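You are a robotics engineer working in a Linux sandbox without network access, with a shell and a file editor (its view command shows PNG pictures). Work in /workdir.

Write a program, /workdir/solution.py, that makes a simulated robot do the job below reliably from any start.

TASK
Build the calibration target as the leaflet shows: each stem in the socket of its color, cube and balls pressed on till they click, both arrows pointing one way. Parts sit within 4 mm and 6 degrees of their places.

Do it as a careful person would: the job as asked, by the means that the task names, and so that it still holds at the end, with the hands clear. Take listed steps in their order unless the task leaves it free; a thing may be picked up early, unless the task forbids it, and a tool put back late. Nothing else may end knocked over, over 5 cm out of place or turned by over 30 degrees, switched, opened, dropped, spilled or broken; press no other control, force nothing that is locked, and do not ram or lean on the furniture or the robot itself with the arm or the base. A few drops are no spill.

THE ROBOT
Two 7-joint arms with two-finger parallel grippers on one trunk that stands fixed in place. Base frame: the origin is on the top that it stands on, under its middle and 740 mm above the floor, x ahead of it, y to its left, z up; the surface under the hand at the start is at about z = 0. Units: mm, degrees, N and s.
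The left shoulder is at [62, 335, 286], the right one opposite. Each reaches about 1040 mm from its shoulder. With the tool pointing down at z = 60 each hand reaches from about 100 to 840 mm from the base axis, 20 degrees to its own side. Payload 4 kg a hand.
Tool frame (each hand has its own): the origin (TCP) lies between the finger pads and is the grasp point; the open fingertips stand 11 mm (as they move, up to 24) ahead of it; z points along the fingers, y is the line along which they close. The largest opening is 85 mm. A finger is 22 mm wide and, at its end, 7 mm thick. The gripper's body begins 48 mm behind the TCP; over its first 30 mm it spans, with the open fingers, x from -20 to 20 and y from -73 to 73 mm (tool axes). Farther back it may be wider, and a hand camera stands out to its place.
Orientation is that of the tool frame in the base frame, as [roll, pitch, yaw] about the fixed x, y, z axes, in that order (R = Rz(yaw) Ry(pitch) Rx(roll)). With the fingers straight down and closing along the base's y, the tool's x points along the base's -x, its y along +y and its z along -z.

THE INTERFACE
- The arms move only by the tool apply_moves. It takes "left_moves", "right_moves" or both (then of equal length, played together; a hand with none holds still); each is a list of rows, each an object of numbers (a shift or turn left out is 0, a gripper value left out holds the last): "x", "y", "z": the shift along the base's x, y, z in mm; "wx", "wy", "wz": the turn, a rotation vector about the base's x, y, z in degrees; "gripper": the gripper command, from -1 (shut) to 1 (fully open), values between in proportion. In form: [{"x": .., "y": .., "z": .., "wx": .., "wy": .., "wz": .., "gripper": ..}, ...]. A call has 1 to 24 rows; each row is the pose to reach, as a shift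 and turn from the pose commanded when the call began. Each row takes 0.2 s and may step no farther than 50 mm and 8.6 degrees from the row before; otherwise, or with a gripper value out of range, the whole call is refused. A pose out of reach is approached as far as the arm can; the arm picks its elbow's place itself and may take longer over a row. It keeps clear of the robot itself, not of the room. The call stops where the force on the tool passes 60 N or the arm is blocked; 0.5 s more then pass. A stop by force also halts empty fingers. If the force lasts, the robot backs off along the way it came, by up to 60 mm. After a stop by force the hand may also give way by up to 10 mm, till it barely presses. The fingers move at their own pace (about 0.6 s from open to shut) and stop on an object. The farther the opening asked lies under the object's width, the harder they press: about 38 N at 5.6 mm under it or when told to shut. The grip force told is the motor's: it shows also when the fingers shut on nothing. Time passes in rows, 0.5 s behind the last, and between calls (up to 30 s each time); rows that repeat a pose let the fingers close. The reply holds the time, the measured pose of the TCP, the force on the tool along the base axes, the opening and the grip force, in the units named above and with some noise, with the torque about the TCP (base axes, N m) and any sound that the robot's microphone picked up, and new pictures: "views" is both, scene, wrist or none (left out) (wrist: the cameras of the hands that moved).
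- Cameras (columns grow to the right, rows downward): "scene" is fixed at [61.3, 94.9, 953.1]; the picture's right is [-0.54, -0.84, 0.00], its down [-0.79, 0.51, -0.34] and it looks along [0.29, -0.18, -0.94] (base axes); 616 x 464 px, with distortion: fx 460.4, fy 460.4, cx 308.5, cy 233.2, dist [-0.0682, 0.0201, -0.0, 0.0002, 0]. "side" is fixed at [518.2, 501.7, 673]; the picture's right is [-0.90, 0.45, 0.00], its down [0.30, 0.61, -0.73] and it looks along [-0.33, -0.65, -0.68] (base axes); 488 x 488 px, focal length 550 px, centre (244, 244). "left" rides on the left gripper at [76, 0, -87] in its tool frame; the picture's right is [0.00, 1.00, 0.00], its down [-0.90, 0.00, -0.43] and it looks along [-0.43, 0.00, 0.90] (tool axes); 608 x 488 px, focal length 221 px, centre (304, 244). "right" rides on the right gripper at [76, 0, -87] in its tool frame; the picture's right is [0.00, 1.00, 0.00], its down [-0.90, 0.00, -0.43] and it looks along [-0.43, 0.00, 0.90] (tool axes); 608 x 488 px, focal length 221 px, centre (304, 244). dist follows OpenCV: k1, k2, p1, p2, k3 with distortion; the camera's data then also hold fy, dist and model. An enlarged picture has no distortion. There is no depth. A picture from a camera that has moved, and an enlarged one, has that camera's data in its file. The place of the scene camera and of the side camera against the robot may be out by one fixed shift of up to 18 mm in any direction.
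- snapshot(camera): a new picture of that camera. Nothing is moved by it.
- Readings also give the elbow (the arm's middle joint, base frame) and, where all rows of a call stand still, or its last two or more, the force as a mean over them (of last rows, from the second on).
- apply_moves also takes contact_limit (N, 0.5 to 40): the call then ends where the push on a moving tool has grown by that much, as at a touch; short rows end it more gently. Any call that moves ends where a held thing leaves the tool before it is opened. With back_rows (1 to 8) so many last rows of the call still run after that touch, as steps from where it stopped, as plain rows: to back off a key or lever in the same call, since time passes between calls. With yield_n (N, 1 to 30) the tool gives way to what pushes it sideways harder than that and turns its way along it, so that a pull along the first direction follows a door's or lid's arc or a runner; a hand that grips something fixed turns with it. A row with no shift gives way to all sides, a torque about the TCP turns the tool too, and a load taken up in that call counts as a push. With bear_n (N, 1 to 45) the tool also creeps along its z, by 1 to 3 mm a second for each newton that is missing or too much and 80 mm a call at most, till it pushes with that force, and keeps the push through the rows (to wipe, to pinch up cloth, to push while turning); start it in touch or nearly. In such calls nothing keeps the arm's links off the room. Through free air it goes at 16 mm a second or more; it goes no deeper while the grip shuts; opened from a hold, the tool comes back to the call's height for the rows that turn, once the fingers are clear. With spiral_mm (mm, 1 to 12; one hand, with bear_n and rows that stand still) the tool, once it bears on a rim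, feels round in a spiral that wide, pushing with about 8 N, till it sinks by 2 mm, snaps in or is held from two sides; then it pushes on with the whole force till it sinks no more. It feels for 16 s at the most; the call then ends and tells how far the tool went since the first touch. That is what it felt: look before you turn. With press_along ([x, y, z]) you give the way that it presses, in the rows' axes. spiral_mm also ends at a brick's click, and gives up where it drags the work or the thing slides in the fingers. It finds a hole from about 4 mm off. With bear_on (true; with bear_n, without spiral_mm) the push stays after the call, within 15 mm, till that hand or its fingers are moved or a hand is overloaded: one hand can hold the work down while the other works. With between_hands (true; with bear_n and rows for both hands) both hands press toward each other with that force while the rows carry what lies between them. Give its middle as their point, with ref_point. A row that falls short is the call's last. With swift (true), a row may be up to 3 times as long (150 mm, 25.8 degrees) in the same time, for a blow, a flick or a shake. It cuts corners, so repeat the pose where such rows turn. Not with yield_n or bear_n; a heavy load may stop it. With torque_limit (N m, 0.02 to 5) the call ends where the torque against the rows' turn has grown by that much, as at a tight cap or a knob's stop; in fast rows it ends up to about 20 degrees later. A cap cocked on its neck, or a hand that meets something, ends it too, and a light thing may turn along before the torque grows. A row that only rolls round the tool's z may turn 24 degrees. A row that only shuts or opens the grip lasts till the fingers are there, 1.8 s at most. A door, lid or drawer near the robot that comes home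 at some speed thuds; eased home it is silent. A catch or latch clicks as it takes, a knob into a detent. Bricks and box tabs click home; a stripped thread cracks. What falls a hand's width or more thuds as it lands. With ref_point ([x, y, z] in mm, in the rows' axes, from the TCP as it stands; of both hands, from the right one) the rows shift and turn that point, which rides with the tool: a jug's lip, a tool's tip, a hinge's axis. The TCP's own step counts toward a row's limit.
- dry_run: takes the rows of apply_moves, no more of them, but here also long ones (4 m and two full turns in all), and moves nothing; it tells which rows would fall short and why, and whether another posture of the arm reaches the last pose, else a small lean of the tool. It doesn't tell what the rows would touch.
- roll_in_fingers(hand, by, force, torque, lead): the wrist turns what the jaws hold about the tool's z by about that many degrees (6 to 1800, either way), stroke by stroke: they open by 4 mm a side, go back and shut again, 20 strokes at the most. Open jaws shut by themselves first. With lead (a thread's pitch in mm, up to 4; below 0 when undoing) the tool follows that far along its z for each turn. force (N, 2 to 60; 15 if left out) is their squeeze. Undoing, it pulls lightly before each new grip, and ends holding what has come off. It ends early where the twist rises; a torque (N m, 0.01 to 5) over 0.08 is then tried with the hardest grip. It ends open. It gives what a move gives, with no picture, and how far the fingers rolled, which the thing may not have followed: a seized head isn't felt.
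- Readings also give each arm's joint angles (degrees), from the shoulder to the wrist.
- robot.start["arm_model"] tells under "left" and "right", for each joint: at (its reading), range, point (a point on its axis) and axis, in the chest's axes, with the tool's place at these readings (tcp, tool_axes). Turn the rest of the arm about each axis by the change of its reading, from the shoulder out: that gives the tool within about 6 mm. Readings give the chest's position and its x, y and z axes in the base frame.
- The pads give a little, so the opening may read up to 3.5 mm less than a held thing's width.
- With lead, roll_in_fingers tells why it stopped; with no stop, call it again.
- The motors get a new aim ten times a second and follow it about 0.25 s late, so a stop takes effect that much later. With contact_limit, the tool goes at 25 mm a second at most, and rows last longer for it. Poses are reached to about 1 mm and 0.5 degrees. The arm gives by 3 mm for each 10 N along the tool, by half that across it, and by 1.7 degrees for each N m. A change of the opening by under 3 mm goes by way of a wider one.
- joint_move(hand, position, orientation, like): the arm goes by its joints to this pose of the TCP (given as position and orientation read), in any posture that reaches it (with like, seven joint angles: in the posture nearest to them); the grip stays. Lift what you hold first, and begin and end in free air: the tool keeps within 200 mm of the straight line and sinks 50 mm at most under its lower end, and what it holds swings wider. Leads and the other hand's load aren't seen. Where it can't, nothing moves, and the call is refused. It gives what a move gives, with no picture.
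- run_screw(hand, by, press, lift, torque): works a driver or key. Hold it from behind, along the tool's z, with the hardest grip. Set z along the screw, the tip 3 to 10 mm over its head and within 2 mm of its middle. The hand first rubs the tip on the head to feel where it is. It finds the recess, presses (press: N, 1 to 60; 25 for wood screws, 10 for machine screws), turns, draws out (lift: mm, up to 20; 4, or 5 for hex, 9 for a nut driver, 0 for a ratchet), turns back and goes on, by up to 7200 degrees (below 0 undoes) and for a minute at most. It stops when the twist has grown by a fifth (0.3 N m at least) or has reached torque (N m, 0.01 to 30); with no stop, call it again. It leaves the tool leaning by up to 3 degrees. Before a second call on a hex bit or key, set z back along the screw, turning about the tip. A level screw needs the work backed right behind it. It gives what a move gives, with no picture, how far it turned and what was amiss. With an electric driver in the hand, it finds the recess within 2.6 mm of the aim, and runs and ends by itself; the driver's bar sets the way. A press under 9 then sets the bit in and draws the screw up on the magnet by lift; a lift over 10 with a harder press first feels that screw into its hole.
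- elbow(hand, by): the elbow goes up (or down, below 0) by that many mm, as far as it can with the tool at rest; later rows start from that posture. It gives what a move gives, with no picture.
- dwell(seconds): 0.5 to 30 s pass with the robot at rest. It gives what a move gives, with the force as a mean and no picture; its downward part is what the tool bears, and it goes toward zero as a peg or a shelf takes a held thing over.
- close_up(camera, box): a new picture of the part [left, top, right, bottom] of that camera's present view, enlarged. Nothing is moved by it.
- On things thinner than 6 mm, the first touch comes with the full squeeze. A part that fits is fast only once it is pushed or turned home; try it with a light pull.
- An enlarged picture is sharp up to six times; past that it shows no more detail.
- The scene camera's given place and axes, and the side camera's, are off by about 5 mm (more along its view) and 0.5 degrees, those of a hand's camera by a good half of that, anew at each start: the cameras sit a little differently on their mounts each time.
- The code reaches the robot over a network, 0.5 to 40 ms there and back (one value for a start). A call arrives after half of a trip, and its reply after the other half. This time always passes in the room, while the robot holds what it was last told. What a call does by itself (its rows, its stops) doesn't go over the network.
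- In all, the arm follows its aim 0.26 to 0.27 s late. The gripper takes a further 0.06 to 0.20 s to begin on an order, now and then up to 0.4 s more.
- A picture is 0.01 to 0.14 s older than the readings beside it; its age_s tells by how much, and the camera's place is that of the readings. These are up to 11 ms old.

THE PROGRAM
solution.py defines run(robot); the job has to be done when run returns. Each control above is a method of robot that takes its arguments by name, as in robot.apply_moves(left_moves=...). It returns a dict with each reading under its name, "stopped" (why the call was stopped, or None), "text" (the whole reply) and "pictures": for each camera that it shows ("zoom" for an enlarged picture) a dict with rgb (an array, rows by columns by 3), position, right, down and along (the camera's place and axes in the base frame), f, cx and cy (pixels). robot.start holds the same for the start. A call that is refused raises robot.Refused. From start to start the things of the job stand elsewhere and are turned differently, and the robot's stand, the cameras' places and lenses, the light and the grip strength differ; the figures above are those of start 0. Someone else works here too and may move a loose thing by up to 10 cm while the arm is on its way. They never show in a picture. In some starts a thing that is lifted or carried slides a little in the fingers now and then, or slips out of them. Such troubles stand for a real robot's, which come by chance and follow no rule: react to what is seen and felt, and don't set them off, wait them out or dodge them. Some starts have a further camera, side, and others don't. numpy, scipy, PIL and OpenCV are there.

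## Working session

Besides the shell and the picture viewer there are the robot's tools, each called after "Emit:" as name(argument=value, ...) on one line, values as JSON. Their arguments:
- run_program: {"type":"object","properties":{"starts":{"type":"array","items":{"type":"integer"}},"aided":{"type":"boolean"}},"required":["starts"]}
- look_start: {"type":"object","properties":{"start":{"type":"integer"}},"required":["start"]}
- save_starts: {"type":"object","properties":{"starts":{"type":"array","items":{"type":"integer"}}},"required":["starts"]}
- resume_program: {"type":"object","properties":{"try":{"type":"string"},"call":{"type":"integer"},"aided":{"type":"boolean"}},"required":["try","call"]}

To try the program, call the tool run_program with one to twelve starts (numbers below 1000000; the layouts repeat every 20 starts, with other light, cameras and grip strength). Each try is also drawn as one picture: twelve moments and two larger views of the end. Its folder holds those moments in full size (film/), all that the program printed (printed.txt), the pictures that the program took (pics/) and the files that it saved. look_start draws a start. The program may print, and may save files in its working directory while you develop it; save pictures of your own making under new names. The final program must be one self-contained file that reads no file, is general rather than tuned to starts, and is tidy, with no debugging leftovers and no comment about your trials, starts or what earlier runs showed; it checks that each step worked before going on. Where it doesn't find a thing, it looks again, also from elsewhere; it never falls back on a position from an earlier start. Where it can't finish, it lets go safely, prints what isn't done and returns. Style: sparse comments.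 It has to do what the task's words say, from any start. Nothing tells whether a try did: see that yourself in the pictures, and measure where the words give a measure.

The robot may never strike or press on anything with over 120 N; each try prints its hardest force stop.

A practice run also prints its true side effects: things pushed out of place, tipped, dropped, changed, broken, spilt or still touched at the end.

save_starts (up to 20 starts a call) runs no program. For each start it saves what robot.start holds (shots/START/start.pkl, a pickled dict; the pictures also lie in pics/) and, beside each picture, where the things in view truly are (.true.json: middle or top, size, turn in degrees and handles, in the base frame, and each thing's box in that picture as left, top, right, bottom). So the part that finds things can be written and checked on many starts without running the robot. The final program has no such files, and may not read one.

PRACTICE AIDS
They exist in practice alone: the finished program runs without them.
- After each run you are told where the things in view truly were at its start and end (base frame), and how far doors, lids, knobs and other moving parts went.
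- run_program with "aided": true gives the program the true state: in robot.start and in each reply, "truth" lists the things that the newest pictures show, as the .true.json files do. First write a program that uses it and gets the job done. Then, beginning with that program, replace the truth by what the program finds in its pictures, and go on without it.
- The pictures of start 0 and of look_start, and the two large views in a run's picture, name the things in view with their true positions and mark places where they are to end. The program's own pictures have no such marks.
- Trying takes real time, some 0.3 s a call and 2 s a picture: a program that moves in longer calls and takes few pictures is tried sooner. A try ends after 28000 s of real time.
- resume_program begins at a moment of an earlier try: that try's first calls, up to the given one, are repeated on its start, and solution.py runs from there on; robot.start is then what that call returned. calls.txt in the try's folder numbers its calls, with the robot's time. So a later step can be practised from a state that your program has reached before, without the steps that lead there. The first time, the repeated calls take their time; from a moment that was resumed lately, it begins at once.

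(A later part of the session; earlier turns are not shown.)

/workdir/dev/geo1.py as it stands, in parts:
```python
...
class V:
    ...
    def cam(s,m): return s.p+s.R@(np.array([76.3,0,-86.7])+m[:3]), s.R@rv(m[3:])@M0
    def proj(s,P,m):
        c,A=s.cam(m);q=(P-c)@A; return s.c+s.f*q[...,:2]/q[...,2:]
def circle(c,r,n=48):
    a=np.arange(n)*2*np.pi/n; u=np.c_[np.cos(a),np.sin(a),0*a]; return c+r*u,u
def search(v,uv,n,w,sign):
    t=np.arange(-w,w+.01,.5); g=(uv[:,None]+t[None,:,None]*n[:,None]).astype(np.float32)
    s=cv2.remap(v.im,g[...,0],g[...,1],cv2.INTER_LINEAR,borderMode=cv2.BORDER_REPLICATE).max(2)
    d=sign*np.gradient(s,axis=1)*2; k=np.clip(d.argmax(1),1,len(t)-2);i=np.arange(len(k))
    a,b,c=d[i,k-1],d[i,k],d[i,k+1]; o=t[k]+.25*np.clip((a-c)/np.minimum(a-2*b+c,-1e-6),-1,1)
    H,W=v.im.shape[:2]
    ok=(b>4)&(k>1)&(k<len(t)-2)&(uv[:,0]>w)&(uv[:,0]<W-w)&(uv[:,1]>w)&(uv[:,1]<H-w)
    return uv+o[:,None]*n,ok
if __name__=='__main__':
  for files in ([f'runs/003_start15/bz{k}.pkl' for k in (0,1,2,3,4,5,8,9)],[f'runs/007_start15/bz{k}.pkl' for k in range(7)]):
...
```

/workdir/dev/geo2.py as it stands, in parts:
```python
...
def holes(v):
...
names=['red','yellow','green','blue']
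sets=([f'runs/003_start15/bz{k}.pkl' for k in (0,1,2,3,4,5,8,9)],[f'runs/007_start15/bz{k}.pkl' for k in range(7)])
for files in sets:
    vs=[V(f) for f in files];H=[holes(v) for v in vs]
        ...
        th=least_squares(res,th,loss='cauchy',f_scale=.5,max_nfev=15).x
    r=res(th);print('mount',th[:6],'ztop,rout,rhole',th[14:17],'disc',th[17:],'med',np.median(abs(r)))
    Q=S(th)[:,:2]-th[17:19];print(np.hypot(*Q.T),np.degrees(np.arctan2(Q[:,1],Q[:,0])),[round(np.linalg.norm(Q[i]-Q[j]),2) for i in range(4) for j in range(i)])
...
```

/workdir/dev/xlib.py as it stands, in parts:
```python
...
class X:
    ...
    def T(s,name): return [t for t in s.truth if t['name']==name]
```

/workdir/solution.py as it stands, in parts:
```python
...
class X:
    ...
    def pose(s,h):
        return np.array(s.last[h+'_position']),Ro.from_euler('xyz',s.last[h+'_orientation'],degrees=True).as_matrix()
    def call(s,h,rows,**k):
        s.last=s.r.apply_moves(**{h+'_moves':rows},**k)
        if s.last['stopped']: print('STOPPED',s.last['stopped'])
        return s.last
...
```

```bash
cd /workdir/dev; cat > geo3.py <<'EOF'
exec(open('geo2.py').read().split("for files in sets")[0])
for files in sets:
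  for mode in ('tcp','cam','cam+f','cam+c','cam+each'):
    vs=[V(f) for f in files];H=[holes(v) for v in vs]
    for i,v in enumerate(vs):
        v.i=i
        if mode!='tcp': v.p=v.given-v.R@np.array([76.3,0,-86.7])
    def pr(v,P,t):
        c,A=v.cam(t[:6])
        if mode=='cam+each': c=c+t[24+3*v.i:27+3*v.i]
        q=(P-c)@A; return v.c+t[22:24]*(mode=='cam+c')+v.f*(1+t[21]*.01*(mode=='cam+f'))*q[...,:2]/q[...,2:]
    th=np.r_[np.zeros(6),(np.array([50,-50,50,50,-50,50,-50,-50.]).reshape(4,2)+[329,75]).ravel(),32,11,4.2,329,75,12,88,np.zeros(3+3*len(vs))]
    def S(t): return np.c_[t[6:14].reshape(4,2),[t[14]]*4]
    def res(t): return np.r_[np.concatenate([pr(v,S(t)[names.index(k)],t)-u for v,h in zip(vs,H) for k,u in h.items()]),t[:6]*.05,t[14]-32,t[21:]*5]
    th=least_squares(res,th,loss='soft_l1').x
    def model(th):
        o=[]
        for c in S(th): o+=[(*circle(c,th[15]),-1),(*circle(c,th[16],24),1)]
        o.append((*circle(th[17:20],th[20],120),1))
        return o
    for w in (3,1.5,1,1):
        obs=[]
        for v in vs:
            for j,(P,U,sg) in enumerate(model(th)):
                uv=pr(v,P,th);T=pr(v,P+.01*np.cross([0,0,1],U),th)-uv;n=np.c_[T[:,1],-T[:,0]];n/=np.linalg.norm(n,axis=1)[:,None]
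                n*=np.sign(((pr(v,P+U*.01,th)-uv)*n).sum(1))[:,None]
                e,ok=search(v,uv,n,max(2,w*v.f/230),sg)
                if j==8: ok&=((v.cam(th[:6])[0]-P)*U).sum(1)<0
                obs.append((v,j,e,n,ok))
        def res(t):
            m=model(t);r=[((pr(v,m[j][0],t)-e)*n).sum(1)[ok] for v,j,e,n,ok in obs]
            return np.r_[np.concatenate(r),t[21:]*.5,(t[14]-32)*.3]
        th=least_squares(res,th,loss='cauchy',f_scale=.5,max_nfev=10).x
    r=res(th);print(mode,'mount',th[:6],'ztop,rout,rhole',th[14:17],'disc',th[17:21],'med %.3f'%np.median(abs(r)),th[21:] if mode=='cam+each' else th[21:24])
    Q=S(th)[:,:2]-th[17:19];print('   ',np.hypot(*Q.T),np.degrees(np.arctan2(Q[:,1],Q[:,0])))
EOF
python3 geo3.py
```

```text
tcp mount [-1.72  1.64  4.54 -0.01  0.13 -0.53] ztop,rout,rhole [31.05 10.9   4.22] disc [339.1   61.55  24.51 101.98] med 0.248 [0. 0. 0.]
    [51.44 76.77 86.13 68.91] [ -57.56   70.32  134.43 -150.25]
cam mount [ -1.12   0.98 -22.58   0.01   0.07  -0.99] ztop,rout,rhole [57.81 23.13  4.24] disc [323.59  74.01  38.54  95.26] med 0.234 [0. 0. 0.]
    [71.67 74.39 65.83 63.16] [ -50.62   54.84  131.53 -132.17]
cam+f mount [ 1.55 -2.16 -0.54 -0.19 -0.36 -2.56] ztop,rout,rhole [ 31.92 -15.68  11.85] disc [307.44  73.95  15.78 110.96] med 0.434 [1.16 0.   0.  ]
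    [84.93 84.08 56.63 54.95] [ -41.01   46.9   120.36 -116.25]
cam+c mount [ -1.28   1.01 -21.66  -0.02   0.09  -1.07] ztop,rout,rhole [ 56.73   5.98 -10.95] disc [330.71  75.78  37.85  87.93] med 0.243 [-0.    0.67  0.31]
    [68.87 68.98 69.5  69.38] [ -56.04   58.89  136.95 -135.45]
cam+each mount [-3.64 -0.02  5.09 -0.17  0.52 -0.82] ztop,rout,rhole [ 32.19   1.85 -20.66] disc [335.99  57.18 -11.11 108.67] med 0.222 [-0.    0.    0.   -0.04 -0.34  0.24 -0.03  1.13 -0.26 -0.52 -0.03  0.89 -0.2   0.36 -0.07  0.69  0.28 -0.8  -0.51 -0.38 -0.22  0.2  -0.06  0.44  0.48 -0.41 -0.18]
    [50.18 82.14 84.84 61.01] [ -49.34   68.39  131.02 -151.26]
tcp mount [ 2.62  2.26 -1.65  0.15 -0.15  0.07] ztop,rout,rhole [32.17 10.8   4.59] disc [335.38  73.88   2.36  82.63] med 0.249 [0. 0. 0.]
    [65.01 67.4  75.73 73.93] [ -61.81   62.7   138.46 -140.96]
cam mount [ 1.05  1.7  -1.34  0.17  0.12 -0.63] ztop,rout,rhole [31.43  9.7  22.38] disc [329.91 101.43  15.52  61.12] med 0.245 [0. 0. 0.]
    [92.6  48.86 56.91 91.14] [ -66.72   43.48  156.93 -124.87]
cam+f mount [ 1.63  2.43  0.31  0.28  0.05 -0.23] ztop,rout,rhole [31.86 10.93  4.15] disc [331.26  77.93   5.62  81.01] med 0.257 [-0.07  0.    0.  ]
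    [69.87 65.02 69.3  73.02] [ -60.13   58.48  139.13 -136.18]
cam+c mount [ 1.64  2.35  0.44  0.34  0.07 -0.22] ztop,rout,rhole [31.85 -4.15 18.49] disc [341.26  67.55   5.84  88.08] med 0.263 [-0.   -0.79 -0.23]
    [55.93 70.   83.58 74.42] [ -63.68   69.97  138.26 -147.33]
cam+each mount [ 1.88  2.46  0.11  0.24 -0.01 -0.02] ztop,rout,rhole [31.95 10.92  4.16] disc [328.73  75.05  13.24  87.7 ] med 0.156 [ 0.   -0.   -0.   -0.05 -0.09  0.13 -0.04  0.14  0.01  0.05 -0.01 -0.11 -0.   -0.2  -0.06  0.15  0.2   0.09 -0.2   0.04  0.04  0.08 -0.08 -0.07]
    [68.74 68.85 69.38 69.23] [ -57.29   57.7   135.76 -136.64]
```

```bash
cd /workdir/dev; cat >> geo1.py <<'EOF'
def gn(res,x,scale=.5,n=4):
    x=x.copy()
    for it in range(n):
        r=res(x);J=np.array([(res(x+1e-3*e)-r)/1e-3 for e in np.eye(len(x))]).T
        w=1/(1+(r/scale)**2)
        x-=np.linalg.solve(J.T@(J*w[:,None])+1e-4*np.eye(len(x)),J.T@(w*r))
    return x
EOF
python3 - <<'EOF'
s=open('geo3.py').read()
s=s.replace("th=least_squares(res,th,loss='cauchy',f_scale=.5,max_nfev=10).x","th=gn(res,th,w*.5)")
s=s.replace("    def model(th):","    th[15:21]=11,4.2,329,75.2,th[14]-19,88\n    def model(th):")
open('geo3.py','w').write(s)
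EOF
python3 geo3.py
```

```text
tcp mount [-1.64  1.62  4.42 -0.01  0.11 -0.53] ztop,rout,rhole [31.09 10.91  4.22] disc [328.96  75.38  12.13  87.65] med 0.246 [0. 0. 0.]
    [68.61 68.69 69.23 69.14] [ -56.6    58.38  136.46 -135.96]
cam mount [ -1.18   0.92 -22.44   0.     0.09  -1.01] ztop,rout,rhole [57.59 10.94  4.24] disc [330.7   75.78  38.7   87.93] med 0.246 [0. 0. 0.]
    [68.86 68.99 69.5  69.38] [ -56.09   58.84  136.91 -135.5 ]
cam+f mount [ -1.23   0.92 -22.07   0.01   0.11  -1.01] ztop,rout,rhole [57.15 10.94  4.24] disc [330.69  75.78  38.19  87.87] med 0.240 [0.12 0.   0.  ]
    [68.8  68.91 69.44 69.33] [ -56.09   58.84  136.91 -135.49]
cam+c mount [ -1.27   1.07 -22.03  -0.01   0.08  -1.05] ztop,rout,rhole [57.11 10.94  4.24] disc [330.7   75.78  38.18  87.94] med 0.238 [-0.    0.68  0.43]
    [68.86 68.99 69.51 69.38] [ -56.08   58.86  136.93 -135.48]
cam+each mount [-1.39 -2.26  3.21  0.01  0.12 -3.4 ] ztop,rout,rhole [32.   10.95  4.24] disc [330.72  75.77  12.99  88.01] med 0.145 [ 0.   -0.    0.   -0.04 -0.    0.23 -0.08  0.25 -0.12 -0.03 -0.25  0.08 -0.04 -0.02  0.14  0.09 -0.15 -0.14  0.03  0.23 -0.01 -0.16 -0.08 -0.08  0.23  0.03 -0.09]
    [68.83 68.94 69.48 69.36] [ -53.72   61.25  139.3  -133.1 ]
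tcp mount [ 2.04  2.61 -0.42  0.29  0.01 -0.04] ztop,rout,rhole [31.99 10.97  4.17] disc [328.9   75.19  13.13  88.1 ] med 0.210 [0. 0. 0.]
    [69.03 69.09 69.69 69.55] [ -57.31   57.74  135.78 -136.63]
cam mount [ 1.63  2.51  0.45  0.3   0.04 -0.22] ztop,rout,rhole [31.83 10.92  4.15] disc [328.74  75.08  12.98  87.65] med 0.254 [ 0. -0. -0.]
    [68.67 68.68 69.27 69.15] [ -57.13   57.93  135.99 -136.44]
cam+f mount [ 1.61  2.5   0.48  0.29  0.04 -0.22] ztop,rout,rhole [31.85 10.92  4.15] disc [328.74  75.09  13.    87.68] med 0.256 [-0.07  0.   -0.  ]
    [68.7  68.7  69.3  69.18] [ -57.13   57.93  135.98 -136.44]
cam+c mount [ 1.65  2.37  0.39  0.32  0.06 -0.22] ztop,rout,rhole [31.87 10.92  4.15] disc [328.74  75.07  13.04  87.66] med 0.250 [ 0.   -0.6  -0.19]
    [68.69 68.71 69.29 69.16] [ -57.11   57.94  136.   -136.43]
cam+each mount [ 1.88  2.48  0.11  0.25 -0.01 -0.02] ztop,rout,rhole [31.95 10.92  4.16] disc [328.73  75.05  13.23  87.7 ] med 0.156 [-0.    0.    0.   -0.05 -0.09  0.12 -0.04  0.14  0.01  0.05 -0.01 -0.11  0.   -0.2  -0.06  0.15  0.2   0.09 -0.2   0.04  0.05  0.08 -0.08 -0.07]
    [68.74 68.85 69.38 69.24] [ -57.3    57.7   135.76 -136.64]
```

```bash
cd /workdir
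cd dev; cat > geo4.py <<'EOF'
from geo1 import *
from PIL import Image
ML=np.array([2.04,2.61,-0.42,0.29,0.01,-0.04]); MR=np.array([-1.65,1.6,3.5,0,.11,-.5])
def rect(v,m,O,U,W,ru,rw,s,grid):
    a=np.arange(ru[0],ru[1],1/s);b=np.arange(rw[0],rw[1],1/s)
    P=O+a[None,:,None]*U+b[:,None,None]*W; uv=v.proj(P,m).astype(np.float32)
    im=cv2.remap(v.rgb,uv[...,0],uv[...,1],cv2.INTER_CUBIC); im=(255*(im/255.)**.7).astype(np.uint8).copy()
    for g in range(int(np.ceil(ru[0]/grid))*grid,int(ru[1]),grid):
        x=int((g-ru[0])*s); im[::3,x]=(255,0,0); cv2.putText(im,str(g),(x+1,10),0,.35,(0,0,255))
    for g in range(int(np.ceil(rw[0]/grid))*grid,int(rw[1]),grid):
        y=int((g-rw[0])*s); im[y,::3]=(255,0,0); cv2.putText(im,str(g),(0,y-1),0,.35,(0,0,255))
    return im
if __name__=='__main__':
    o=[]
    for n,ax in (('gz0',0),('gz1',1),('gz2',1)):
        f=f'runs/006_start15/{n}.pkl';v=V(f);p,R=pickle.load(open(f,'rb'))['pose']['right']
        o.append(rect(v,ML,p,R[:,ax],R[:,2],(-110,120),(-220,40),2.5,20))
    Image.fromarray(np.hstack(o)).save('m.png')
EOF
python3 geo4.py
```

```text
(no output)
```

View /workdir/dev/m.png

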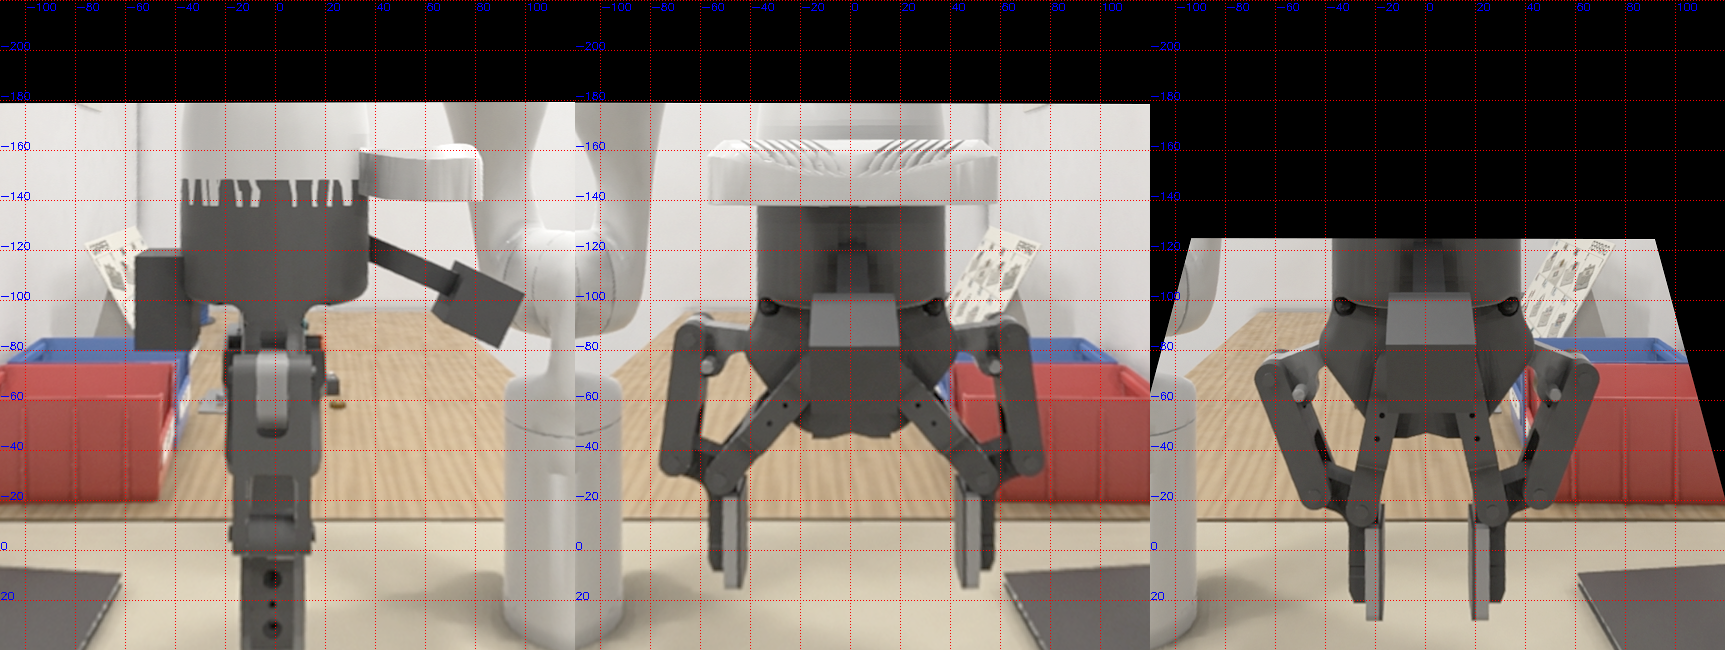

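```bash
cd /workdir; df -h . | tail -1
mkdir -p dev/src; cat > dev/src/00_head.py <<'EOF'
"""Builds the calibration target in the leaflet's order: cube, stems, balls.

Units are mm, degrees and N. A pose is a 4x4 matrix in the robot's base frame.
"""
import math
from dataclasses import dataclass
from functools import partial
from itertools import combinations, product

import cv2
import numpy as np
from scipy import ndimage
from scipy.spatial.transform import Rotation

# The base: origin on the table under its middle, x along its arrow.
DISC_RADIUS, DISC_TOP = 88.0, 13.0
SOCKET_RADIUS, SOCKET_BORE, SOCKET_TOP = 11.0, 4.2, 32.0
SOCKETS = {"blue": (-48, -50), "green": (-52, 46), "yellow": (34, 60), "red": (40, -56)}
POST_TOP, PEG_TOP = 36.0, 46.0

# The parts: origin in the middle of the lower end, z up, the cube's x along its arrow.
CUBE_SIDE = 40.0
STEM_LENGTH = {"blue": 124.0, "green": 104.0, "yellow": 84.0, "red": 64.0}
STEM_RADIUS, FOOT_RADIUS, FOOT_LENGTH, PIN_RADIUS, PIN_LENGTH = 6.0, 4.0, 16.0, 3.0, 8.0
HOLDER_TOP = 22.0
BALL_RADIUS, BALL_MIDDLE, COLLAR_RADIUS = 12.5, 18.5, 9.0

X, Y, Z = np.eye(3)


class Trouble(Exception):
    """A step did not work; it may be tried again."""


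# ---------------------------------------------------------------- geometry

def pose(position=(0, 0, 0), axes=np.eye(3)):
    result = np.eye(4)
    result[:3, :3], result[:3, 3] = axes, position
    return result


def shift(x=0.0, y=0.0, z=0.0):
    return pose((x, y, z))


def turn(x=0.0, y=0.0, z=0.0):
    return pose(axes=Rotation.from_rotvec([x, y, z], degrees=True).as_matrix())


def nudge(step):
    return shift(*step[:3]) @ turn(*step[3:])


def inverse(frame):
    return pose(-frame[:3, 3] @ frame[:3, :3], frame[:3, :3].T)


def apply(frame, points):
    return np.asarray(points, float) @ frame[:3, :3].T + frame[:3, 3]


def difference(start, end):
    """Shift and rotation vector, along the base axes, that lead from start to end."""
    spin = Rotation.from_matrix(end[:3, :3] @ start[:3, :3].T).as_rotvec(degrees=True)
    return np.r_[end[:3, 3] - start[:3, 3], spin]


def gap(start, end):
    step = difference(start, end)
    return np.linalg.norm(step[:3]), np.linalg.norm(step[3:])


def unit(vectors):
    return vectors / np.maximum(np.linalg.norm(vectors, axis=-1, keepdims=True), 1e-9)


def wrap(angle):
    return (angle + 180) % 360 - 180


def heading(vector):
    return math.degrees(math.atan2(vector[1], vector[0]))


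def lean(frame):
    return math.degrees(math.acos(np.clip(frame[2, 2], -1, 1)))


def flat(point, yaw=0.0, z=0.0):
    return shift(point[0], point[1], z) @ turn(z=yaw)


def hand_pose(point, yaw, pitch=0.0):
    """Fingers down, camera on the side that yaw names; pitch leans the wrist to that side."""
    return pose(point) @ turn(z=yaw) @ turn(y=pitch) @ turn(x=180)


EOF
cat > dev/src/10_vision.py <<'EOF'
# ---------------------------------------------------------------- pictures

class View:
    def __init__(self, picture, frame=None):
        self.rgb = picture["rgb"]
        self.smooth = cv2.GaussianBlur(self.rgb.astype(np.float32), (0, 0), 0.9)
        self.size = np.array(self.rgb.shape[1::-1])
        self.focal = np.array([picture["f"], picture.get("fy", picture["f"])])
        self.centre = np.array([picture["cx"], picture["cy"]]) - 0.5
        self.bend = np.array(picture.get("dist", (0, 0)), float)[:2]
        self.frame = self.given_frame(picture) if frame is None else frame

    @staticmethod
    def given_frame(picture):
        axes = np.array([picture["right"], picture["down"], picture["along"]]).T
        return pose(picture["position"], Rotation.from_matrix(axes).as_matrix())

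    @property
    def eye(self):
        return self.frame[:3, 3]

    def stretch(self, plane):
        square = np.minimum((plane ** 2).sum(-1, keepdims=True), 4)
        return 1 + self.bend[0] * square + self.bend[1] * square ** 2

    def project(self, points):
        local = (np.asarray(points, float) - self.eye) @ self.frame[:3, :3]
        plane = local[..., :2] / np.maximum(local[..., 2:], 1e-3)
        return self.centre + self.focal * plane * self.stretch(plane)

    def rays(self, pixels):
        bent = plane = (np.asarray(pixels, float) - self.centre) / self.focal
        for _ in range(4):
            plane = bent / self.stretch(plane)
        return unit(np.concatenate([plane, np.ones_like(plane[..., :1])], -1)) @ self.frame[:3, :3].T

    def cast(self, pixels, z):
        """Where the pixels' rays meet the level z."""
        rays = self.rays(pixels)
        return self.eye + rays * (z - self.eye[2]) / np.minimum(rays[..., 2:], -1e-3)

    def scale(self, point):
        """Pixels per mm at that point."""
        return self.focal[0] / max((point - self.eye) @ self.frame[:3, 2], 1.0)

    def inside(self, pixels, margin=1):
        return ((pixels >= margin) & (pixels <= self.size - 1 - margin)).all(-1)

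    def sample(self, pixels, image=None):
        image = self.smooth if image is None else image
        grid = np.clip(pixels, -9, 9999).astype(np.float32)
        grid = grid if grid.ndim == 3 else grid[None]
        values = cv2.remap(image, grid[..., 0], grid[..., 1], cv2.INTER_LINEAR,
                           borderMode=cv2.BORDER_REPLICATE)
        return values if np.ndim(pixels) == 3 else values[0]


# ---------------------------------------------------------------- outlines
# An outline lists visible edge points in the part's frame. Each row holds the point,
# the tangent, the outward direction and the tone: 1 where the inside is the brighter
# side, -1 where it is the darker, 0 where it may be either.

def edge_rows(points, tangents, outward, tone):
    points, tangents, outward = np.broadcast_arrays(points, tangents, outward)
    return np.c_[points, tangents, outward, np.full(len(points), tone)]


def ring(centre, radius, tone=0, count=40, axis=Z):
    first = unit(np.cross(axis, X if abs(axis[0]) < 0.9 else Y))
    angles = np.arange(count)[:, None] * 2 * np.pi / count
    outward = np.cos(angles) * first + np.sin(angles) * np.cross(axis, first)
    return edge_rows(centre + radius * outward, np.cross(axis, outward), outward, tone)


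def line(start, end, outward, tone=0, count=10):
    share = (np.arange(count)[:, None] + 1) / (count + 1)
    return edge_rows(start + share * (end - start), unit(end - start), outward, tone)


def polygon(corners, tone, spacing):
    """The corners run anticlockwise in the plane z = 0."""
    corners = np.c_[corners, np.zeros(len(corners))]
    return np.vstack([line(a, b, unit(np.cross(b - a, Z)), tone, int(np.linalg.norm(b - a) / spacing) + 1)
                      for a, b in zip(corners, np.roll(corners, -1, 0))])


def placed(frame, rows):
    axes = frame[:3, :3].T
    return np.c_[apply(frame, rows[:, :3]), rows[:, 3:6] @ axes, rows[:, 6:9] @ axes, rows[:, 9]]


def cylinder(eye, radius, low, high, count, tone=0):
    """Both flanks and both rims, hidden stretches included."""
    rows = [ring(low * Z, radius, tone, 32), ring(high * Z, radius, tone, 32)]
    distance = np.hypot(*eye[:2])
    if distance > 1.5 * radius:
        for angle in math.atan2(eye[1], eye[0]) + np.array([-1, 1]) * math.acos(radius / distance):
            outward = np.array([math.cos(angle), math.sin(angle), 0])
            rows.append(line(radius * outward + low * Z, radius * outward + high * Z, outward, tone, count))
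    return np.vstack(rows)


def unhidden(rows, eye, girth):
    """Drops what a turned body, of radius girth(z), hides from the eye."""
    steps = np.geomspace(0.6, 60, 28)[:, None, None]
    path = rows[:, :3] + steps * unit(eye - rows[:, :3])
    return rows[~(np.hypot(path[..., 0], path[..., 1]) < girth(path[..., 2]) - 0.08).any(0)]


def stem_girth(length, z):
    levels = [0, FOOT_LENGTH, length - PIN_LENGTH, length]
    return np.array([0, FOOT_RADIUS, STEM_RADIUS, PIN_RADIUS, 0])[np.searchsorted(levels, z)]


def stem_outline(length, eye, above=0.0):
    shoulder = length - PIN_LENGTH
    rows = np.vstack([cylinder(eye, FOOT_RADIUS, 1.0, FOOT_LENGTH, 8),
                      cylinder(eye, STEM_RADIUS, FOOT_LENGTH, shoulder, 24),
                      cylinder(eye, PIN_RADIUS, shoulder, length - 1.0, 5)])
    return unhidden(rows[rows[:, 2] >= above], eye, partial(stem_girth, length))


def ball_girth(z):
    sphere = np.sqrt(np.maximum(BALL_RADIUS ** 2 - (z - BALL_MIDDLE) ** 2, 0))
    return np.maximum(sphere, COLLAR_RADIUS * ((z > 0) & (z < BALL_MIDDLE)))


def sphere_outline(eye, middle=BALL_MIDDLE * Z):
    share = BALL_RADIUS / np.linalg.norm(eye - middle)
    axis = unit(eye - middle)
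    return ring(middle + BALL_RADIUS * share * axis, BALL_RADIUS * math.sqrt(1 - share ** 2), 0, 60, axis)


def ball_outline(eye):
    collar = cylinder(eye, COLLAR_RADIUS, 0.0, 9.0, 6)
    rows = np.vstack([sphere_outline(eye), collar[collar[:, 2] < 8.9], ring(0 * Z, COLLAR_RADIUS, 0, 45)])
    return unhidden(rows, eye, ball_girth)


CUBE_FACES = [turn(), turn(y=90), turn(y=-90), turn(x=90), turn(x=-90)]
CODE_SQUARE = polygon(14.0 * np.array([(1, 1), (-1, 1), (-1, -1), (1, -1)]), -1, 2.0)
CUBE_ARROW = polygon([(12, 0), (-1, 10), (-1, 3.6), (-11, 3.6), (-11, -3.6), (-1, -3.6), (-1, -10)], 1, 2.0)


def cube_outline(eye):
    rows = [np.zeros((0, 10))]
    for index, face in enumerate(CUBE_FACES):
        frame = shift(z=CUBE_SIDE / 2) @ face @ shift(z=CUBE_SIDE / 2)
        if unit(eye - frame[:3, 3]) @ frame[:3, 2] > 0.25:
            rows.append(placed(frame, np.vstack([CODE_SQUARE, CUBE_ARROW]) if index == 0 else CODE_SQUARE))
    return np.vstack(rows)


def base_outline(eye, empty=tuple(SOCKETS)):
    rows = []
    for colour, (x, y) in SOCKETS.items():
        rows.append(ring(np.array([x, y, SOCKET_TOP]), SOCKET_RADIUS, 1, 36))
        if colour in empty:
            rows.append(ring(np.array([x, y, SOCKET_TOP]), SOCKET_BORE, -1, 28))
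    rim = ring(DISC_TOP * Z, DISC_RADIUS, -1, 90)
    rows.append(rim[((eye - rim[:, :3]) * rim[:, 6:9]).sum(1) < 0])
    return np.vstack(rows)


# ---------------------------------------------------------------- fitting outlines to edges

def in_picture(view, rows):
    """Pixels and outward picture normals of an outline in the base frame."""
    pixels = view.project(rows[:, :3])
    tangents = view.project(rows[:, :3] + 0.05 * rows[:, 3:6]) - pixels
    normals = unit(tangents[:, ::-1] * (1, -1))
    outward = view.project(rows[:, :3] + 0.05 * rows[:, 6:9]) - pixels
    return pixels, normals * np.where((normals * outward).sum(1) < 0, -1, 1)[:, None]


def contrast(inner, outer, tone):
    """Relative strength of an edge of the expected tone."""
    step = inner - outer
    strength = np.where(tone == 0, np.linalg.norm(step, axis=-1) / 1.4,
                        tone * (inner.max(-1) - outer.max(-1)))
    return strength / (0.5 * (inner + outer).mean(-1) + 40)


def nearest_edges(view, rows, reach):
    """For each outline point: the edge pixel, the normal, its offset and whether there is an edge."""
    pixels, normals = in_picture(view, rows)
    span = max(3.0, reach * view.scale(rows[:, :3].mean(0)))
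    offsets = np.arange(-math.ceil(span) - 1, math.ceil(span) + 1.1, 0.5)
    profile = view.sample(pixels[:, None] + offsets[:, None] * normals[:, None])
    inner, outer, offsets = profile[:, :-4], profile[:, 4:], offsets[2:-2]
    strength = contrast(inner, outer, rows[:, 9:])
    peak = (strength[:, 1:-1] >= strength[:, :-2]) & (strength[:, 1:-1] > strength[:, 2:])
    merit = peak * np.sqrt(np.maximum(strength[:, 1:-1], 0)) * np.exp(-(offsets[1:-1] / span) ** 2)
    best = merit.argmax(1) + 1
    index = np.arange(len(rows))
    slope = np.linalg.norm(inner - outer, axis=-1)
    before, at, after = (slope[index, best + k] for k in (-1, 0, 1))
    offset = offsets[best] + 0.25 * np.clip((before - after) / np.minimum(before - 2 * at + after, -1e-6), -2, 2)
    found = (merit.max(1) > 0) & (strength[index, best] > 0.035) & view.inside(pixels, 3)
    return pixels + offset[:, None] * normals, normals, offset, found


def solve(misses, start, prior, spread, tolerance):
    """Robust least squares with a Gaussian prior."""
    values = start.copy()
    for _ in range(2):
        miss = misses(values)
        slopes = np.array([(misses(values + 1e-3 * e) - miss) / 1e-3 for e in np.eye(len(values))]).T
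        weights = 1 / (1 + (miss / tolerance) ** 2) ** 1.5 / (2 * tolerance) ** 2
        normal = slopes.T @ (slopes * weights[:, None]) + np.diag(spread ** -2.0)
        values -= np.linalg.solve(normal, slopes.T @ (weights * miss) + (values - prior) / spread ** 2)
    return values


def fit(views, outline, place, spread, reach):
    """Fits the values of place(values, view), a part's pose, to the views' edges.

    Gives the values and the share of the outline that lies on edges.
    """
    spread = np.maximum(np.asarray(spread, float), 1e-3)
    values = np.zeros(len(spread))
    reaches = np.r_[np.geomspace(reach, 0.4, 5), 0.4]
    for step, width in enumerate(reaches):
        marks, hits = [], [np.zeros(1)]
        for view in views:
            frame = place(values, view)
            rows = outline(apply(inverse(frame), view.eye))
            if len(rows):
                edges, normals, offsets, found = nearest_edges(view, placed(frame, rows), width)
                scale = view.scale(frame[:3, 3])
                marks.append((view, rows[found, :3], edges[found], normals[found] / scale))
                hits.append(found & (np.abs(offsets) < max(1.2, 0.25 * scale)))
        if step == len(reaches) - 1 or not marks:
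            return values, np.concatenate(hits).mean()

        def misses(trial):
            return np.concatenate([((view.project(apply(place(trial, view), points)) - edges) * normals).sum(1)
                                   for view, points, edges, normals in marks])

        values = solve(misses, values, 0 * values, spread, 0.4 * width)


def locate(views, outline, guess, spread, reach=2.0, pivot=0.0):
    """Refines a part's pose; spread bounds its shifts and its turns about the height pivot."""
    def place(values, _view=None):
        return guess @ shift(z=pivot) @ nudge(values) @ shift(z=-pivot)

    values, support = fit(views, outline, place, spread, reach)
    return place(values), support


def likeliest(view, outline, guesses, blur, count=3):
    """The guesses whose outlines lie best on the picture's edges, at a coarse scale."""
    width = max(1.0, blur * view.scale(guesses[0][:3, 3]))
    image = cv2.GaussianBlur(view.smooth, (0, 0), 0.5 * width)
    merits, rows, seen_from = [], None, None
    for guess in guesses:
        eye = apply(inverse(guess), view.eye)
        if rows is None or unit(eye) @ seen_from < 0.995:
            rows, seen_from = outline(eye), unit(eye)
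        pixels, normals = in_picture(view, placed(guess, rows))
        inner, outer = view.sample(np.array([pixels - width * normals, pixels + width * normals]), image)
        strength = np.clip(contrast(inner, outer, rows[:, 9]), -0.3, 0.3) * view.inside(pixels)
        merits.append(strength.sum() / (len(rows) + 10))
    return [guesses[i] for i in np.argsort(merits)[::-1][:count]]


EOF
cat > dev/src/20_arm.py <<'EOF'
# ---------------------------------------------------------------- the arms

CAMERA_AXES = Rotation.from_matrix(np.array([[0, 1, 0], [-0.9028, 0, -0.4301], [-0.4301, 0, 0.9028]]).T).as_matrix()
CAMERA_MOUNT = pose((76.3, 0, -86.7), CAMERA_AXES)
ROW_KEYS = ("x", "y", "z", "wx", "wy", "wz")
FULL_WIDTH = 85.0


def fingertip(width):
    """How far the fingertips stand ahead of the TCP."""
    return math.sqrt(57 ** 2 - ((width - 12) / 2) ** 2) - 32.7


def blend(start, end, share, twist=None):
    """A pose between two others; twist names the whole turn about the vertical."""
    if twist is None:
        twist = twist_between(start, end)
    rest = difference(start, turn(z=-twist) @ end)[3:]
    axes = (turn(z=share * twist) @ turn(*share * rest) @ start)[:3, :3]
    return pose(start[:3, 3] + share * (end[:3, 3] - start[:3, 3]), axes)


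def twist_between(start, end):
    _, _, z, w = Rotation.from_matrix(end[:3, :3] @ start[:3, :3].T).as_quat()
    return wrap(2 * math.degrees(math.atan2(z, w)))


def glide(start, end, speed=40.0, twist=None):
    """Row poses that ease in and out; speed is in mm per row."""
    twist = twist_between(start, end) if twist is None else twist
    angle = abs(twist) + gap(start, turn(z=-twist) @ end)[1]
    length = max(gap(start, end)[0] / speed, angle / 8.0, 1e-6)
    count = math.ceil(length + 1.5)
    steps = np.minimum(1, np.minimum(np.arange(1, count + 1) / 2, np.arange(count, 0, -1) ** 2 / 9))
    while steps.sum() < length:
        steps = np.insert(steps, len(steps) // 2, 1.0)
    return [blend(start, end, share, twist) for share in np.cumsum(steps) / steps.sum()]


class Linkage:
    """The arm's joints, from the model that the robot tells."""

    def __init__(self, model, chest):
        self.rest, self.limits = np.array(model["at"]), np.array(model["range"])
        self.points = apply(chest, model["point"])
        self.axes = unit(np.array(model["axis"]) @ chest[:3, :3].T)
        self.tool = chest @ pose(model["tcp"], Rotation.from_matrix(np.array(model["tool_axes"]).T).as_matrix())

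    def forward(self, joints):
        frame, points, axes = np.eye(4), [], []
        spins = Rotation.from_rotvec(self.axes * (joints - self.rest)[:, None], degrees=True).as_matrix()
        for point, axis, spin in zip(self.points, self.axes, spins):
            points.append(apply(frame, point))
            axes.append(frame[:3, :3] @ axis)
            frame = frame @ pose(point - spin @ point, spin)
        return frame @ self.tool, np.array(points), np.array(axes)

    def inverse(self, target, joints):
        joints = np.array(joints, float)
        for _ in range(30):
            tool, points, axes = self.forward(joints)
            miss = difference(tool, target) * np.repeat([1 / 300, math.pi / 180], 3)
            if np.linalg.norm(miss) < 3e-3:
                return joints
            slopes = np.r_[np.cross(axes, tool[:3, 3] - points).T / 300, axes.T]
            step = np.degrees(slopes.T @ np.linalg.solve(slopes @ slopes.T + 2e-3 * np.eye(6), miss))
            joints += step * min(1, 30 / np.abs(step).max())
        return None

    def slack(self, joints):
        return np.minimum(joints - self.limits[:, 0], self.limits[:, 1] - joints).min()


class Arm:
    def __init__(self, robot, name, readings):
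        self.robot, self.name, self.readings = robot, name, readings
        self.side = 1 if name == "left" else -1
        chest = pose(readings["chest position"], np.array(readings["chest axes"]).T)
        self.linkage = Linkage(robot.start["arm_model"][name], chest)
        self.mount = CAMERA_MOUNT
        self.aim = self.pose
        self.heard = []

    def reading(self, key):
        return np.array(self.readings[f"{self.name}_{key}"], float)

    @property
    def pose(self):
        axes = Rotation.from_euler("xyz", self.reading("orientation"), degrees=True).as_matrix()
        return pose(self.reading("position"), axes)

    @property
    def joints(self):
        return self.reading("joint angles")

    @property
    def width(self):
        return float(self.reading("width"))

    def take(self, reply):
        self.readings.update(reply)
        self.heard += [text for text in reply["text"].lower().splitlines() if "click" in text or "thud" in text]
        return reply

    def rows(self, poses, width=None):
        grip = {} if width is None else {"gripper": float(np.clip(2 * width / FULL_WIDTH - 1, -1, 1))}
        return {f"{self.name}_moves": [dict(zip(ROW_KEYS, difference(self.aim, p).tolist()), **grip) for p in poses]}

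    def play(self, poses, width=None, **options):
        """One call. Gives whether it ran to its last pose."""
        reply = self.take(self.robot.apply_moves(**self.rows(poses, width), **options))
        distance, angle = gap(poses[-1], self.pose)
        arrived = not reply["stopped"] and distance < 7 and angle < 2.5 and "bear_n" not in options
        self.aim = poses[-1] if arrived else self.pose
        return arrived

    def follow(self, poses, width=None, **options):
        for first in range(0, len(poses), 20):
            if not self.play(poses[first:first + 20], width, **options):
                raise Trouble(f"the {self.name} arm stopped short: {self.readings['stopped']}")

    def move(self, target, speed=40.0, width=None, **options):
        self.follow(glide(self.aim, target, speed) + [target], width, **options)

    def can_follow(self, poses):
        return "fall short" not in self.robot.dry_run(**self.rows(poses))["text"]

    def swing(self, target, like):
        """Goes by the joints, into the posture nearest to like."""
        angles = Rotation.from_matrix(target[:3, :3]).as_euler("xyz", degrees=True)
        try:
            self.take(self.robot.joint_move(hand=self.name, position=target[:3, 3].tolist(),
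                                            orientation=angles.tolist(), like=np.asarray(like).tolist()))
        except self.robot.Refused:
            return False
        arrived = gap(target, self.pose)[0] < 7
        self.aim = target if arrived else self.pose
        return arrived

    def grip(self, width):
        self.play([self.aim] * 2, width)

    def look(self, point=None, radius=0.0):
        """A picture of the hand's camera, enlarged around the point if one is given."""
        if point is None:
            picture = self.robot.snapshot(camera=self.name)["pictures"][self.name]
        else:
            wide = View(self.robot.start["pictures"][self.name], self.pose @ self.mount)
            half = np.maximum(1.15 * radius * wide.scale(point), wide.size / 12)
            middle = wide.project(point)
            box = np.r_[np.clip(middle - half, 0, wide.size - 40), np.clip(middle + half, 40, wide.size)]
            picture = self.robot.close_up(camera=self.name, box=box.round().astype(int).tolist())["pictures"]["zoom"]
        tool = pose(self.pose[:3, 3], View.given_frame(picture)[:3, :3] @ CAMERA_AXES.T)
        return View(picture, tool @ self.mount)


EOF
cat > dev/src/90_record.py <<'EOF'


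import pickle as _pk, time as _tm, traceback as _tb
np.set_printoptions(precision=2, suppress=True, linewidth=200)
class _Rec:
    def __init__(s, robot):
        s._r = robot; s.Refused = robot.Refused; s.start = robot.start; s._f = open('rec.pkl', 'wb'); s._put('start', {}, robot.start)
    def _put(s, name, kw, r):
        if isinstance(r, dict):
            r = dict(r); r['pictures'] = {c: {k: v for k, v in p.items() if k != 'rgb'} for c, p in r.get('pictures', {}).items()}
        _pk.dump((name, kw, r), s._f); s._f.flush()
    def __getattr__(s, name):
        def f(**kw):
            try: r = getattr(s._r, name)(**kw)
            except s.Refused as e:
                s._put(name, kw, str(e)); raise
            s._put(name, kw, r); return r
        return f
_run = run
def run(robot):
    t = _tm.time()
    try: _run(_Rec(robot))
    finally: print('real seconds %.0f' % (_tm.time() - t))
EOF
cat > dev/build.sh <<'EOF'
#!/bin/bash
# build.sh [files...]  -> solution.py ; no args = final program + recorder ; "final" = final program alone
cd /workdir
if [ "$1" = final ]; then cat dev/src/[0-5]*.py > solution.py
elif [ $# = 0 ]; then cat dev/src/[0-5]*.py dev/src/8*.py dev/src/90_record.py > solution.py
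else cat dev/src/[0-5]*.py "$@" dev/src/90_record.py > solution.py; fi
cat dev/src/[0-5]*.py > dev/sol.py
python3 -m py_compile solution.py
EOF
chmod +x dev/build.sh
cat > dev/e5.py <<'EOF'
def run(robot):
    rd=dict(robot.start)
    L,R=Arm(robot,'left',rd),Arm(robot,'right',rd)
    for a in (L,R):
        a.move(shift(z=380-a.pose[2,3])@a.pose)
    for a in (L,R):
        T=hand_pose([380,a.side*380,380],180-a.side*0)
        q=a.linkage.inverse(T,[0,10,0,90,0,80,170]); print(q)
        T=hand_pose([380,a.side*380,380],-a.side*90)
        q=a.linkage.inverse(T,[0,10,0,90,0,80,90]); print(q)
        print(a.swing(T,q),a.joints,rd['time'],difference(T,a.pose))
    a=R
    r=robot.snapshot(camera='right');print(list(r),r['text'])
    rng=np.random.default_rng(0)
    for i in range(10):
        T=hand_pose([rng.uniform(200,380),rng.uniform(-250,-50),rng.uniform(100,200)],rng.uniform(-60,120))
        a.move(T); print('move',difference(T,a.pose),a.joints,rd['time'])
        o=[]
        for k in range(4):
            e=difference(a.pose,T); aim=pose(e[:3])@a.aim
            if i%2: a.play([aim,aim])
            else: a.play([shift(z=3)@aim,shift(z=3)@aim,shift(z=2)@aim,shift(z=1)@aim,aim,aim])
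            o.append(difference(T,a.pose)[:3])
        print('  fix',i%2,*o); o=[]
        for k in range(1,5):
            a.play([shift(z=-k_)@a.aim for k_ in (.5,1,1.5,2)]); o.append(difference(shift(z=-2*k)@T,a.pose)[:3])
        print('  down',*o)
EOF
dev/build.sh dev/e5.py
```

```text
/dev/vda        252G  1.6G   80G   2% /
```

Emit:
run_program(starts=[15], aided=true)

```text
start 15: the program ran to its end; ended at 151 s after 96 calls; force stops 0; side effects: none; picture: runs/008_start15/film.png
truly, at the start (base frame, mm): target base middle [329.0, 75.0, 23.0], turned 87.0 degrees; green stem middle [377.0, 435.0, 58.0], turned -130.0 degrees; red stem middle [345.0, 397.0, 38.0], turned -130.0 degrees; blue stem middle [313.0, 358.0, 68.0], turned -130.0 degrees; yellow stem middle [281.0, 320.0, 48.0], turned -130.0 degrees; marker ball middle [403.0, -112.0, 16.0], turned -24.0 degrees; marker ball middle [276.0, -161.0, 16.0], turned -44.0 degrees; marker ball middle [185.0, 173.0, 16.0], turned 53.0 degrees; marker ball middle [269.0, -70.0, 16.0], turned -22.0 degrees; code cube middle [143.0, 38.0, 20.0], turned 115.0 degrees; leaflet middle [556.0, 44.0, 133.0], turned -87.0 degrees; stem holder middle [329.0, 377.0, 11.0], turned -130.0 degrees; pen pot middle [555.0, 500.0, 49.0], turned -90.0 degrees; notebook middle [555.0, -320.0, 7.0], turned -96.0 degrees
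truly, at the end (base frame, mm): target base middle [329.0, 75.0, 23.0], turned 87.0 degrees; green stem middle [377.0, 435.0, 58.0], turned -130.0 degrees; red stem middle [345.0, 397.0, 38.0], turned -130.0 degrees; blue stem middle [313.0, 358.0, 68.0], turned -130.0 degrees; yellow stem middle [281.0, 320.0, 48.0], turned -130.0 degrees; marker ball middle [403.0, -112.0, 16.0], turned -24.0 degrees; marker ball middle [276.0, -161.0, 16.0], turned -44.0 degrees; marker ball middle [185.0, 173.0, 16.0], turned 53.0 degrees; marker ball middle [269.0, -70.0, 16.0], turned -22.0 degrees; code cube middle [143.0, 38.0, 20.0], turned 115.0 degrees; leaflet middle [556.0, 44.0, 133.0], turned -87.0 degrees; stem holder middle [329.0, 377.0, 11.0], turned -130.0 degrees; pen pot middle [555.0, 500.0, 49.0], turned -90.0 degrees; notebook middle [555.0, -320.0, 7.0], turned -96.0 degrees
5  0.94 -0.3 ]
  down [ 0.65 -0.56 -0.7 ] [-0.15  0.04  0.4 ] [-1.05  0.44 -1.1 ] [0.05 0.24 0.  ]
move [-0.19 -0.05 -0.76  0.    0.   -0.11] [ 15.5  26.1 -36.8 109.2  19.8  51.1   9. ] 34.1
  fix 1 [ 1.11 -0.05  0.44] [-0.79  0.75 -0.06] [-0.39 -0.75 -0.06] [0.31 0.15 1.14]
  down [ 0.11 -0.15  0.54] [0.01 0.55 0.64] [0.21 0.35 0.24] [0.31 0.35 0.14]
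move [ 0.65  0.69 -0.49  0.04  0.14  0.01] [  43.1   16.2   -6.1  113.3    2.1   50.6 -109.8] 47.8
  fix 0 [-0.85  0.19  0.31] [ 0.55 -0.71  0.51] [-0.25  0.09  0.01] [0.85 0.69 0.01]
  down [ 1.05  0.49 -0.29] [ 0.65 -0.21 -0.39] [ 0.35 -0.41  0.81] [-0.65  0.39 -0.39]
move [-1.83  0.88  0.43  0.    0.   -0.12] [ -9.2  12.9 -30.1 122.1   8.8  47.  -54.7] 62.4
  fix 1 [ 0.37 -0.12  0.43] [ 1.17 -0.72 -0.67] [1.17 1.88 0.53] [-1.53 -0.62 -0.67]
  down [-1.13 -0.82 -1.07] [-1.53 -2.02 -1.37] [-0.13 -1.22 -0.27] [-0.13 -1.42  0.63]
move [ 0.73  0.81 -0.07 -0.03  0.1   0.02] [  4.4  25.6 -37.1 118.1  22.2  43.2 -39.2] 73.9
  fix 0 [-1.17  0.31  0.83] [ 0.23 -0.39  1.03] [ 1.03 -1.19 -1.77] [-0.47  1.71  0.83]
  down [-0.67  0.91  0.53] [-0.47  0.91  0.33] [-0.07  1.61 -0.17] [-0.67  0.71  0.03]
move [ 0.9   0.54  0.44  0.06  0.08 -0.09] [-32.1  -8.2 -58.4 140.1 -10.   44.7  37.6] 89.0
  fix 1 [ 0.2   0.54 -0.16] [-0.3  -0.56  0.14] [-0.3  -0.56  0.14] [ 0.3   0.54 -0.26]
  down [ 0.    0.64 -0.56] [-1.    1.04 -0.26] [0.8  1.34 0.44] [-0.1   0.74  0.14]
move [ 0.83  1.06  2.08 -0.18 -0.09 -0.15] [-22.9  16.8 -66.4 119.7  19.1  55.   62.6] 100.9
  fix 0 [ 0.03 -0.84 -1.02] [-0.47  0.06 -1.02] [ 0.03  0.56 -0.32] [-0.07 -0.24  0.78]
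  down [-0.07 -0.24  0.58] [-0.17 -1.14  0.48] [-0.47 -0.94  2.08] [-0.17 -0.74  1.18]
move [0.7  0.11 0.76 0.1  0.02 0.09] [ 12.7  17.8 -31.9 117.3  12.4  48.2 -41.6] 117.2
  fix 1 [ 0.5  -0.09 -0.44] [-0.4   0.41 -0.44] [-0.7  -0.49  0.56] [ 0.6  -0.09  0.26]
  down [ 0.7   1.21 -0.14] [ 0.2   0.31 -0.34] [ 0.2   0.11 -0.54] [ 0.3  -0.69  0.36]
move [ 1.28  2.3  -0.04  0.    0.    0.16] [ 26.8  12.7 -31.2 128.1   9.9  41.4 -68.8] 128.2
  fix 0 [-1.12 -1.9  -0.44] [-0.02 -0.4   0.06] [0.48 0.5  0.66] [-0.52 -0.8   0.16]
  down [-1.02  0.4   0.86] [-0.52  0.3   0.06] [-0.12  0.3  -0.24] [-0.42  0.1   0.76]
move [ 0.95  0.7   1.5  -0.02  0.2  -0.  ] [ 20.8  16.4 -33.9 113.4  11.1  53.5 -55.9] 142.3
  fix 1 [ 0.25 -0.4  -0.3 ] [-0.75  0.1  -0.3 ] [ 0.15 -0.3   0.7 ] [-0.85  0.   -1.3 ]
  down [ 0.85  0.4  -1.7 ] [ 0.25 -0.5  -0.4 ] [ 0.85  0.7  -2.1 ] [-0.55  0.8  -1.6 ]
real seconds 108
```

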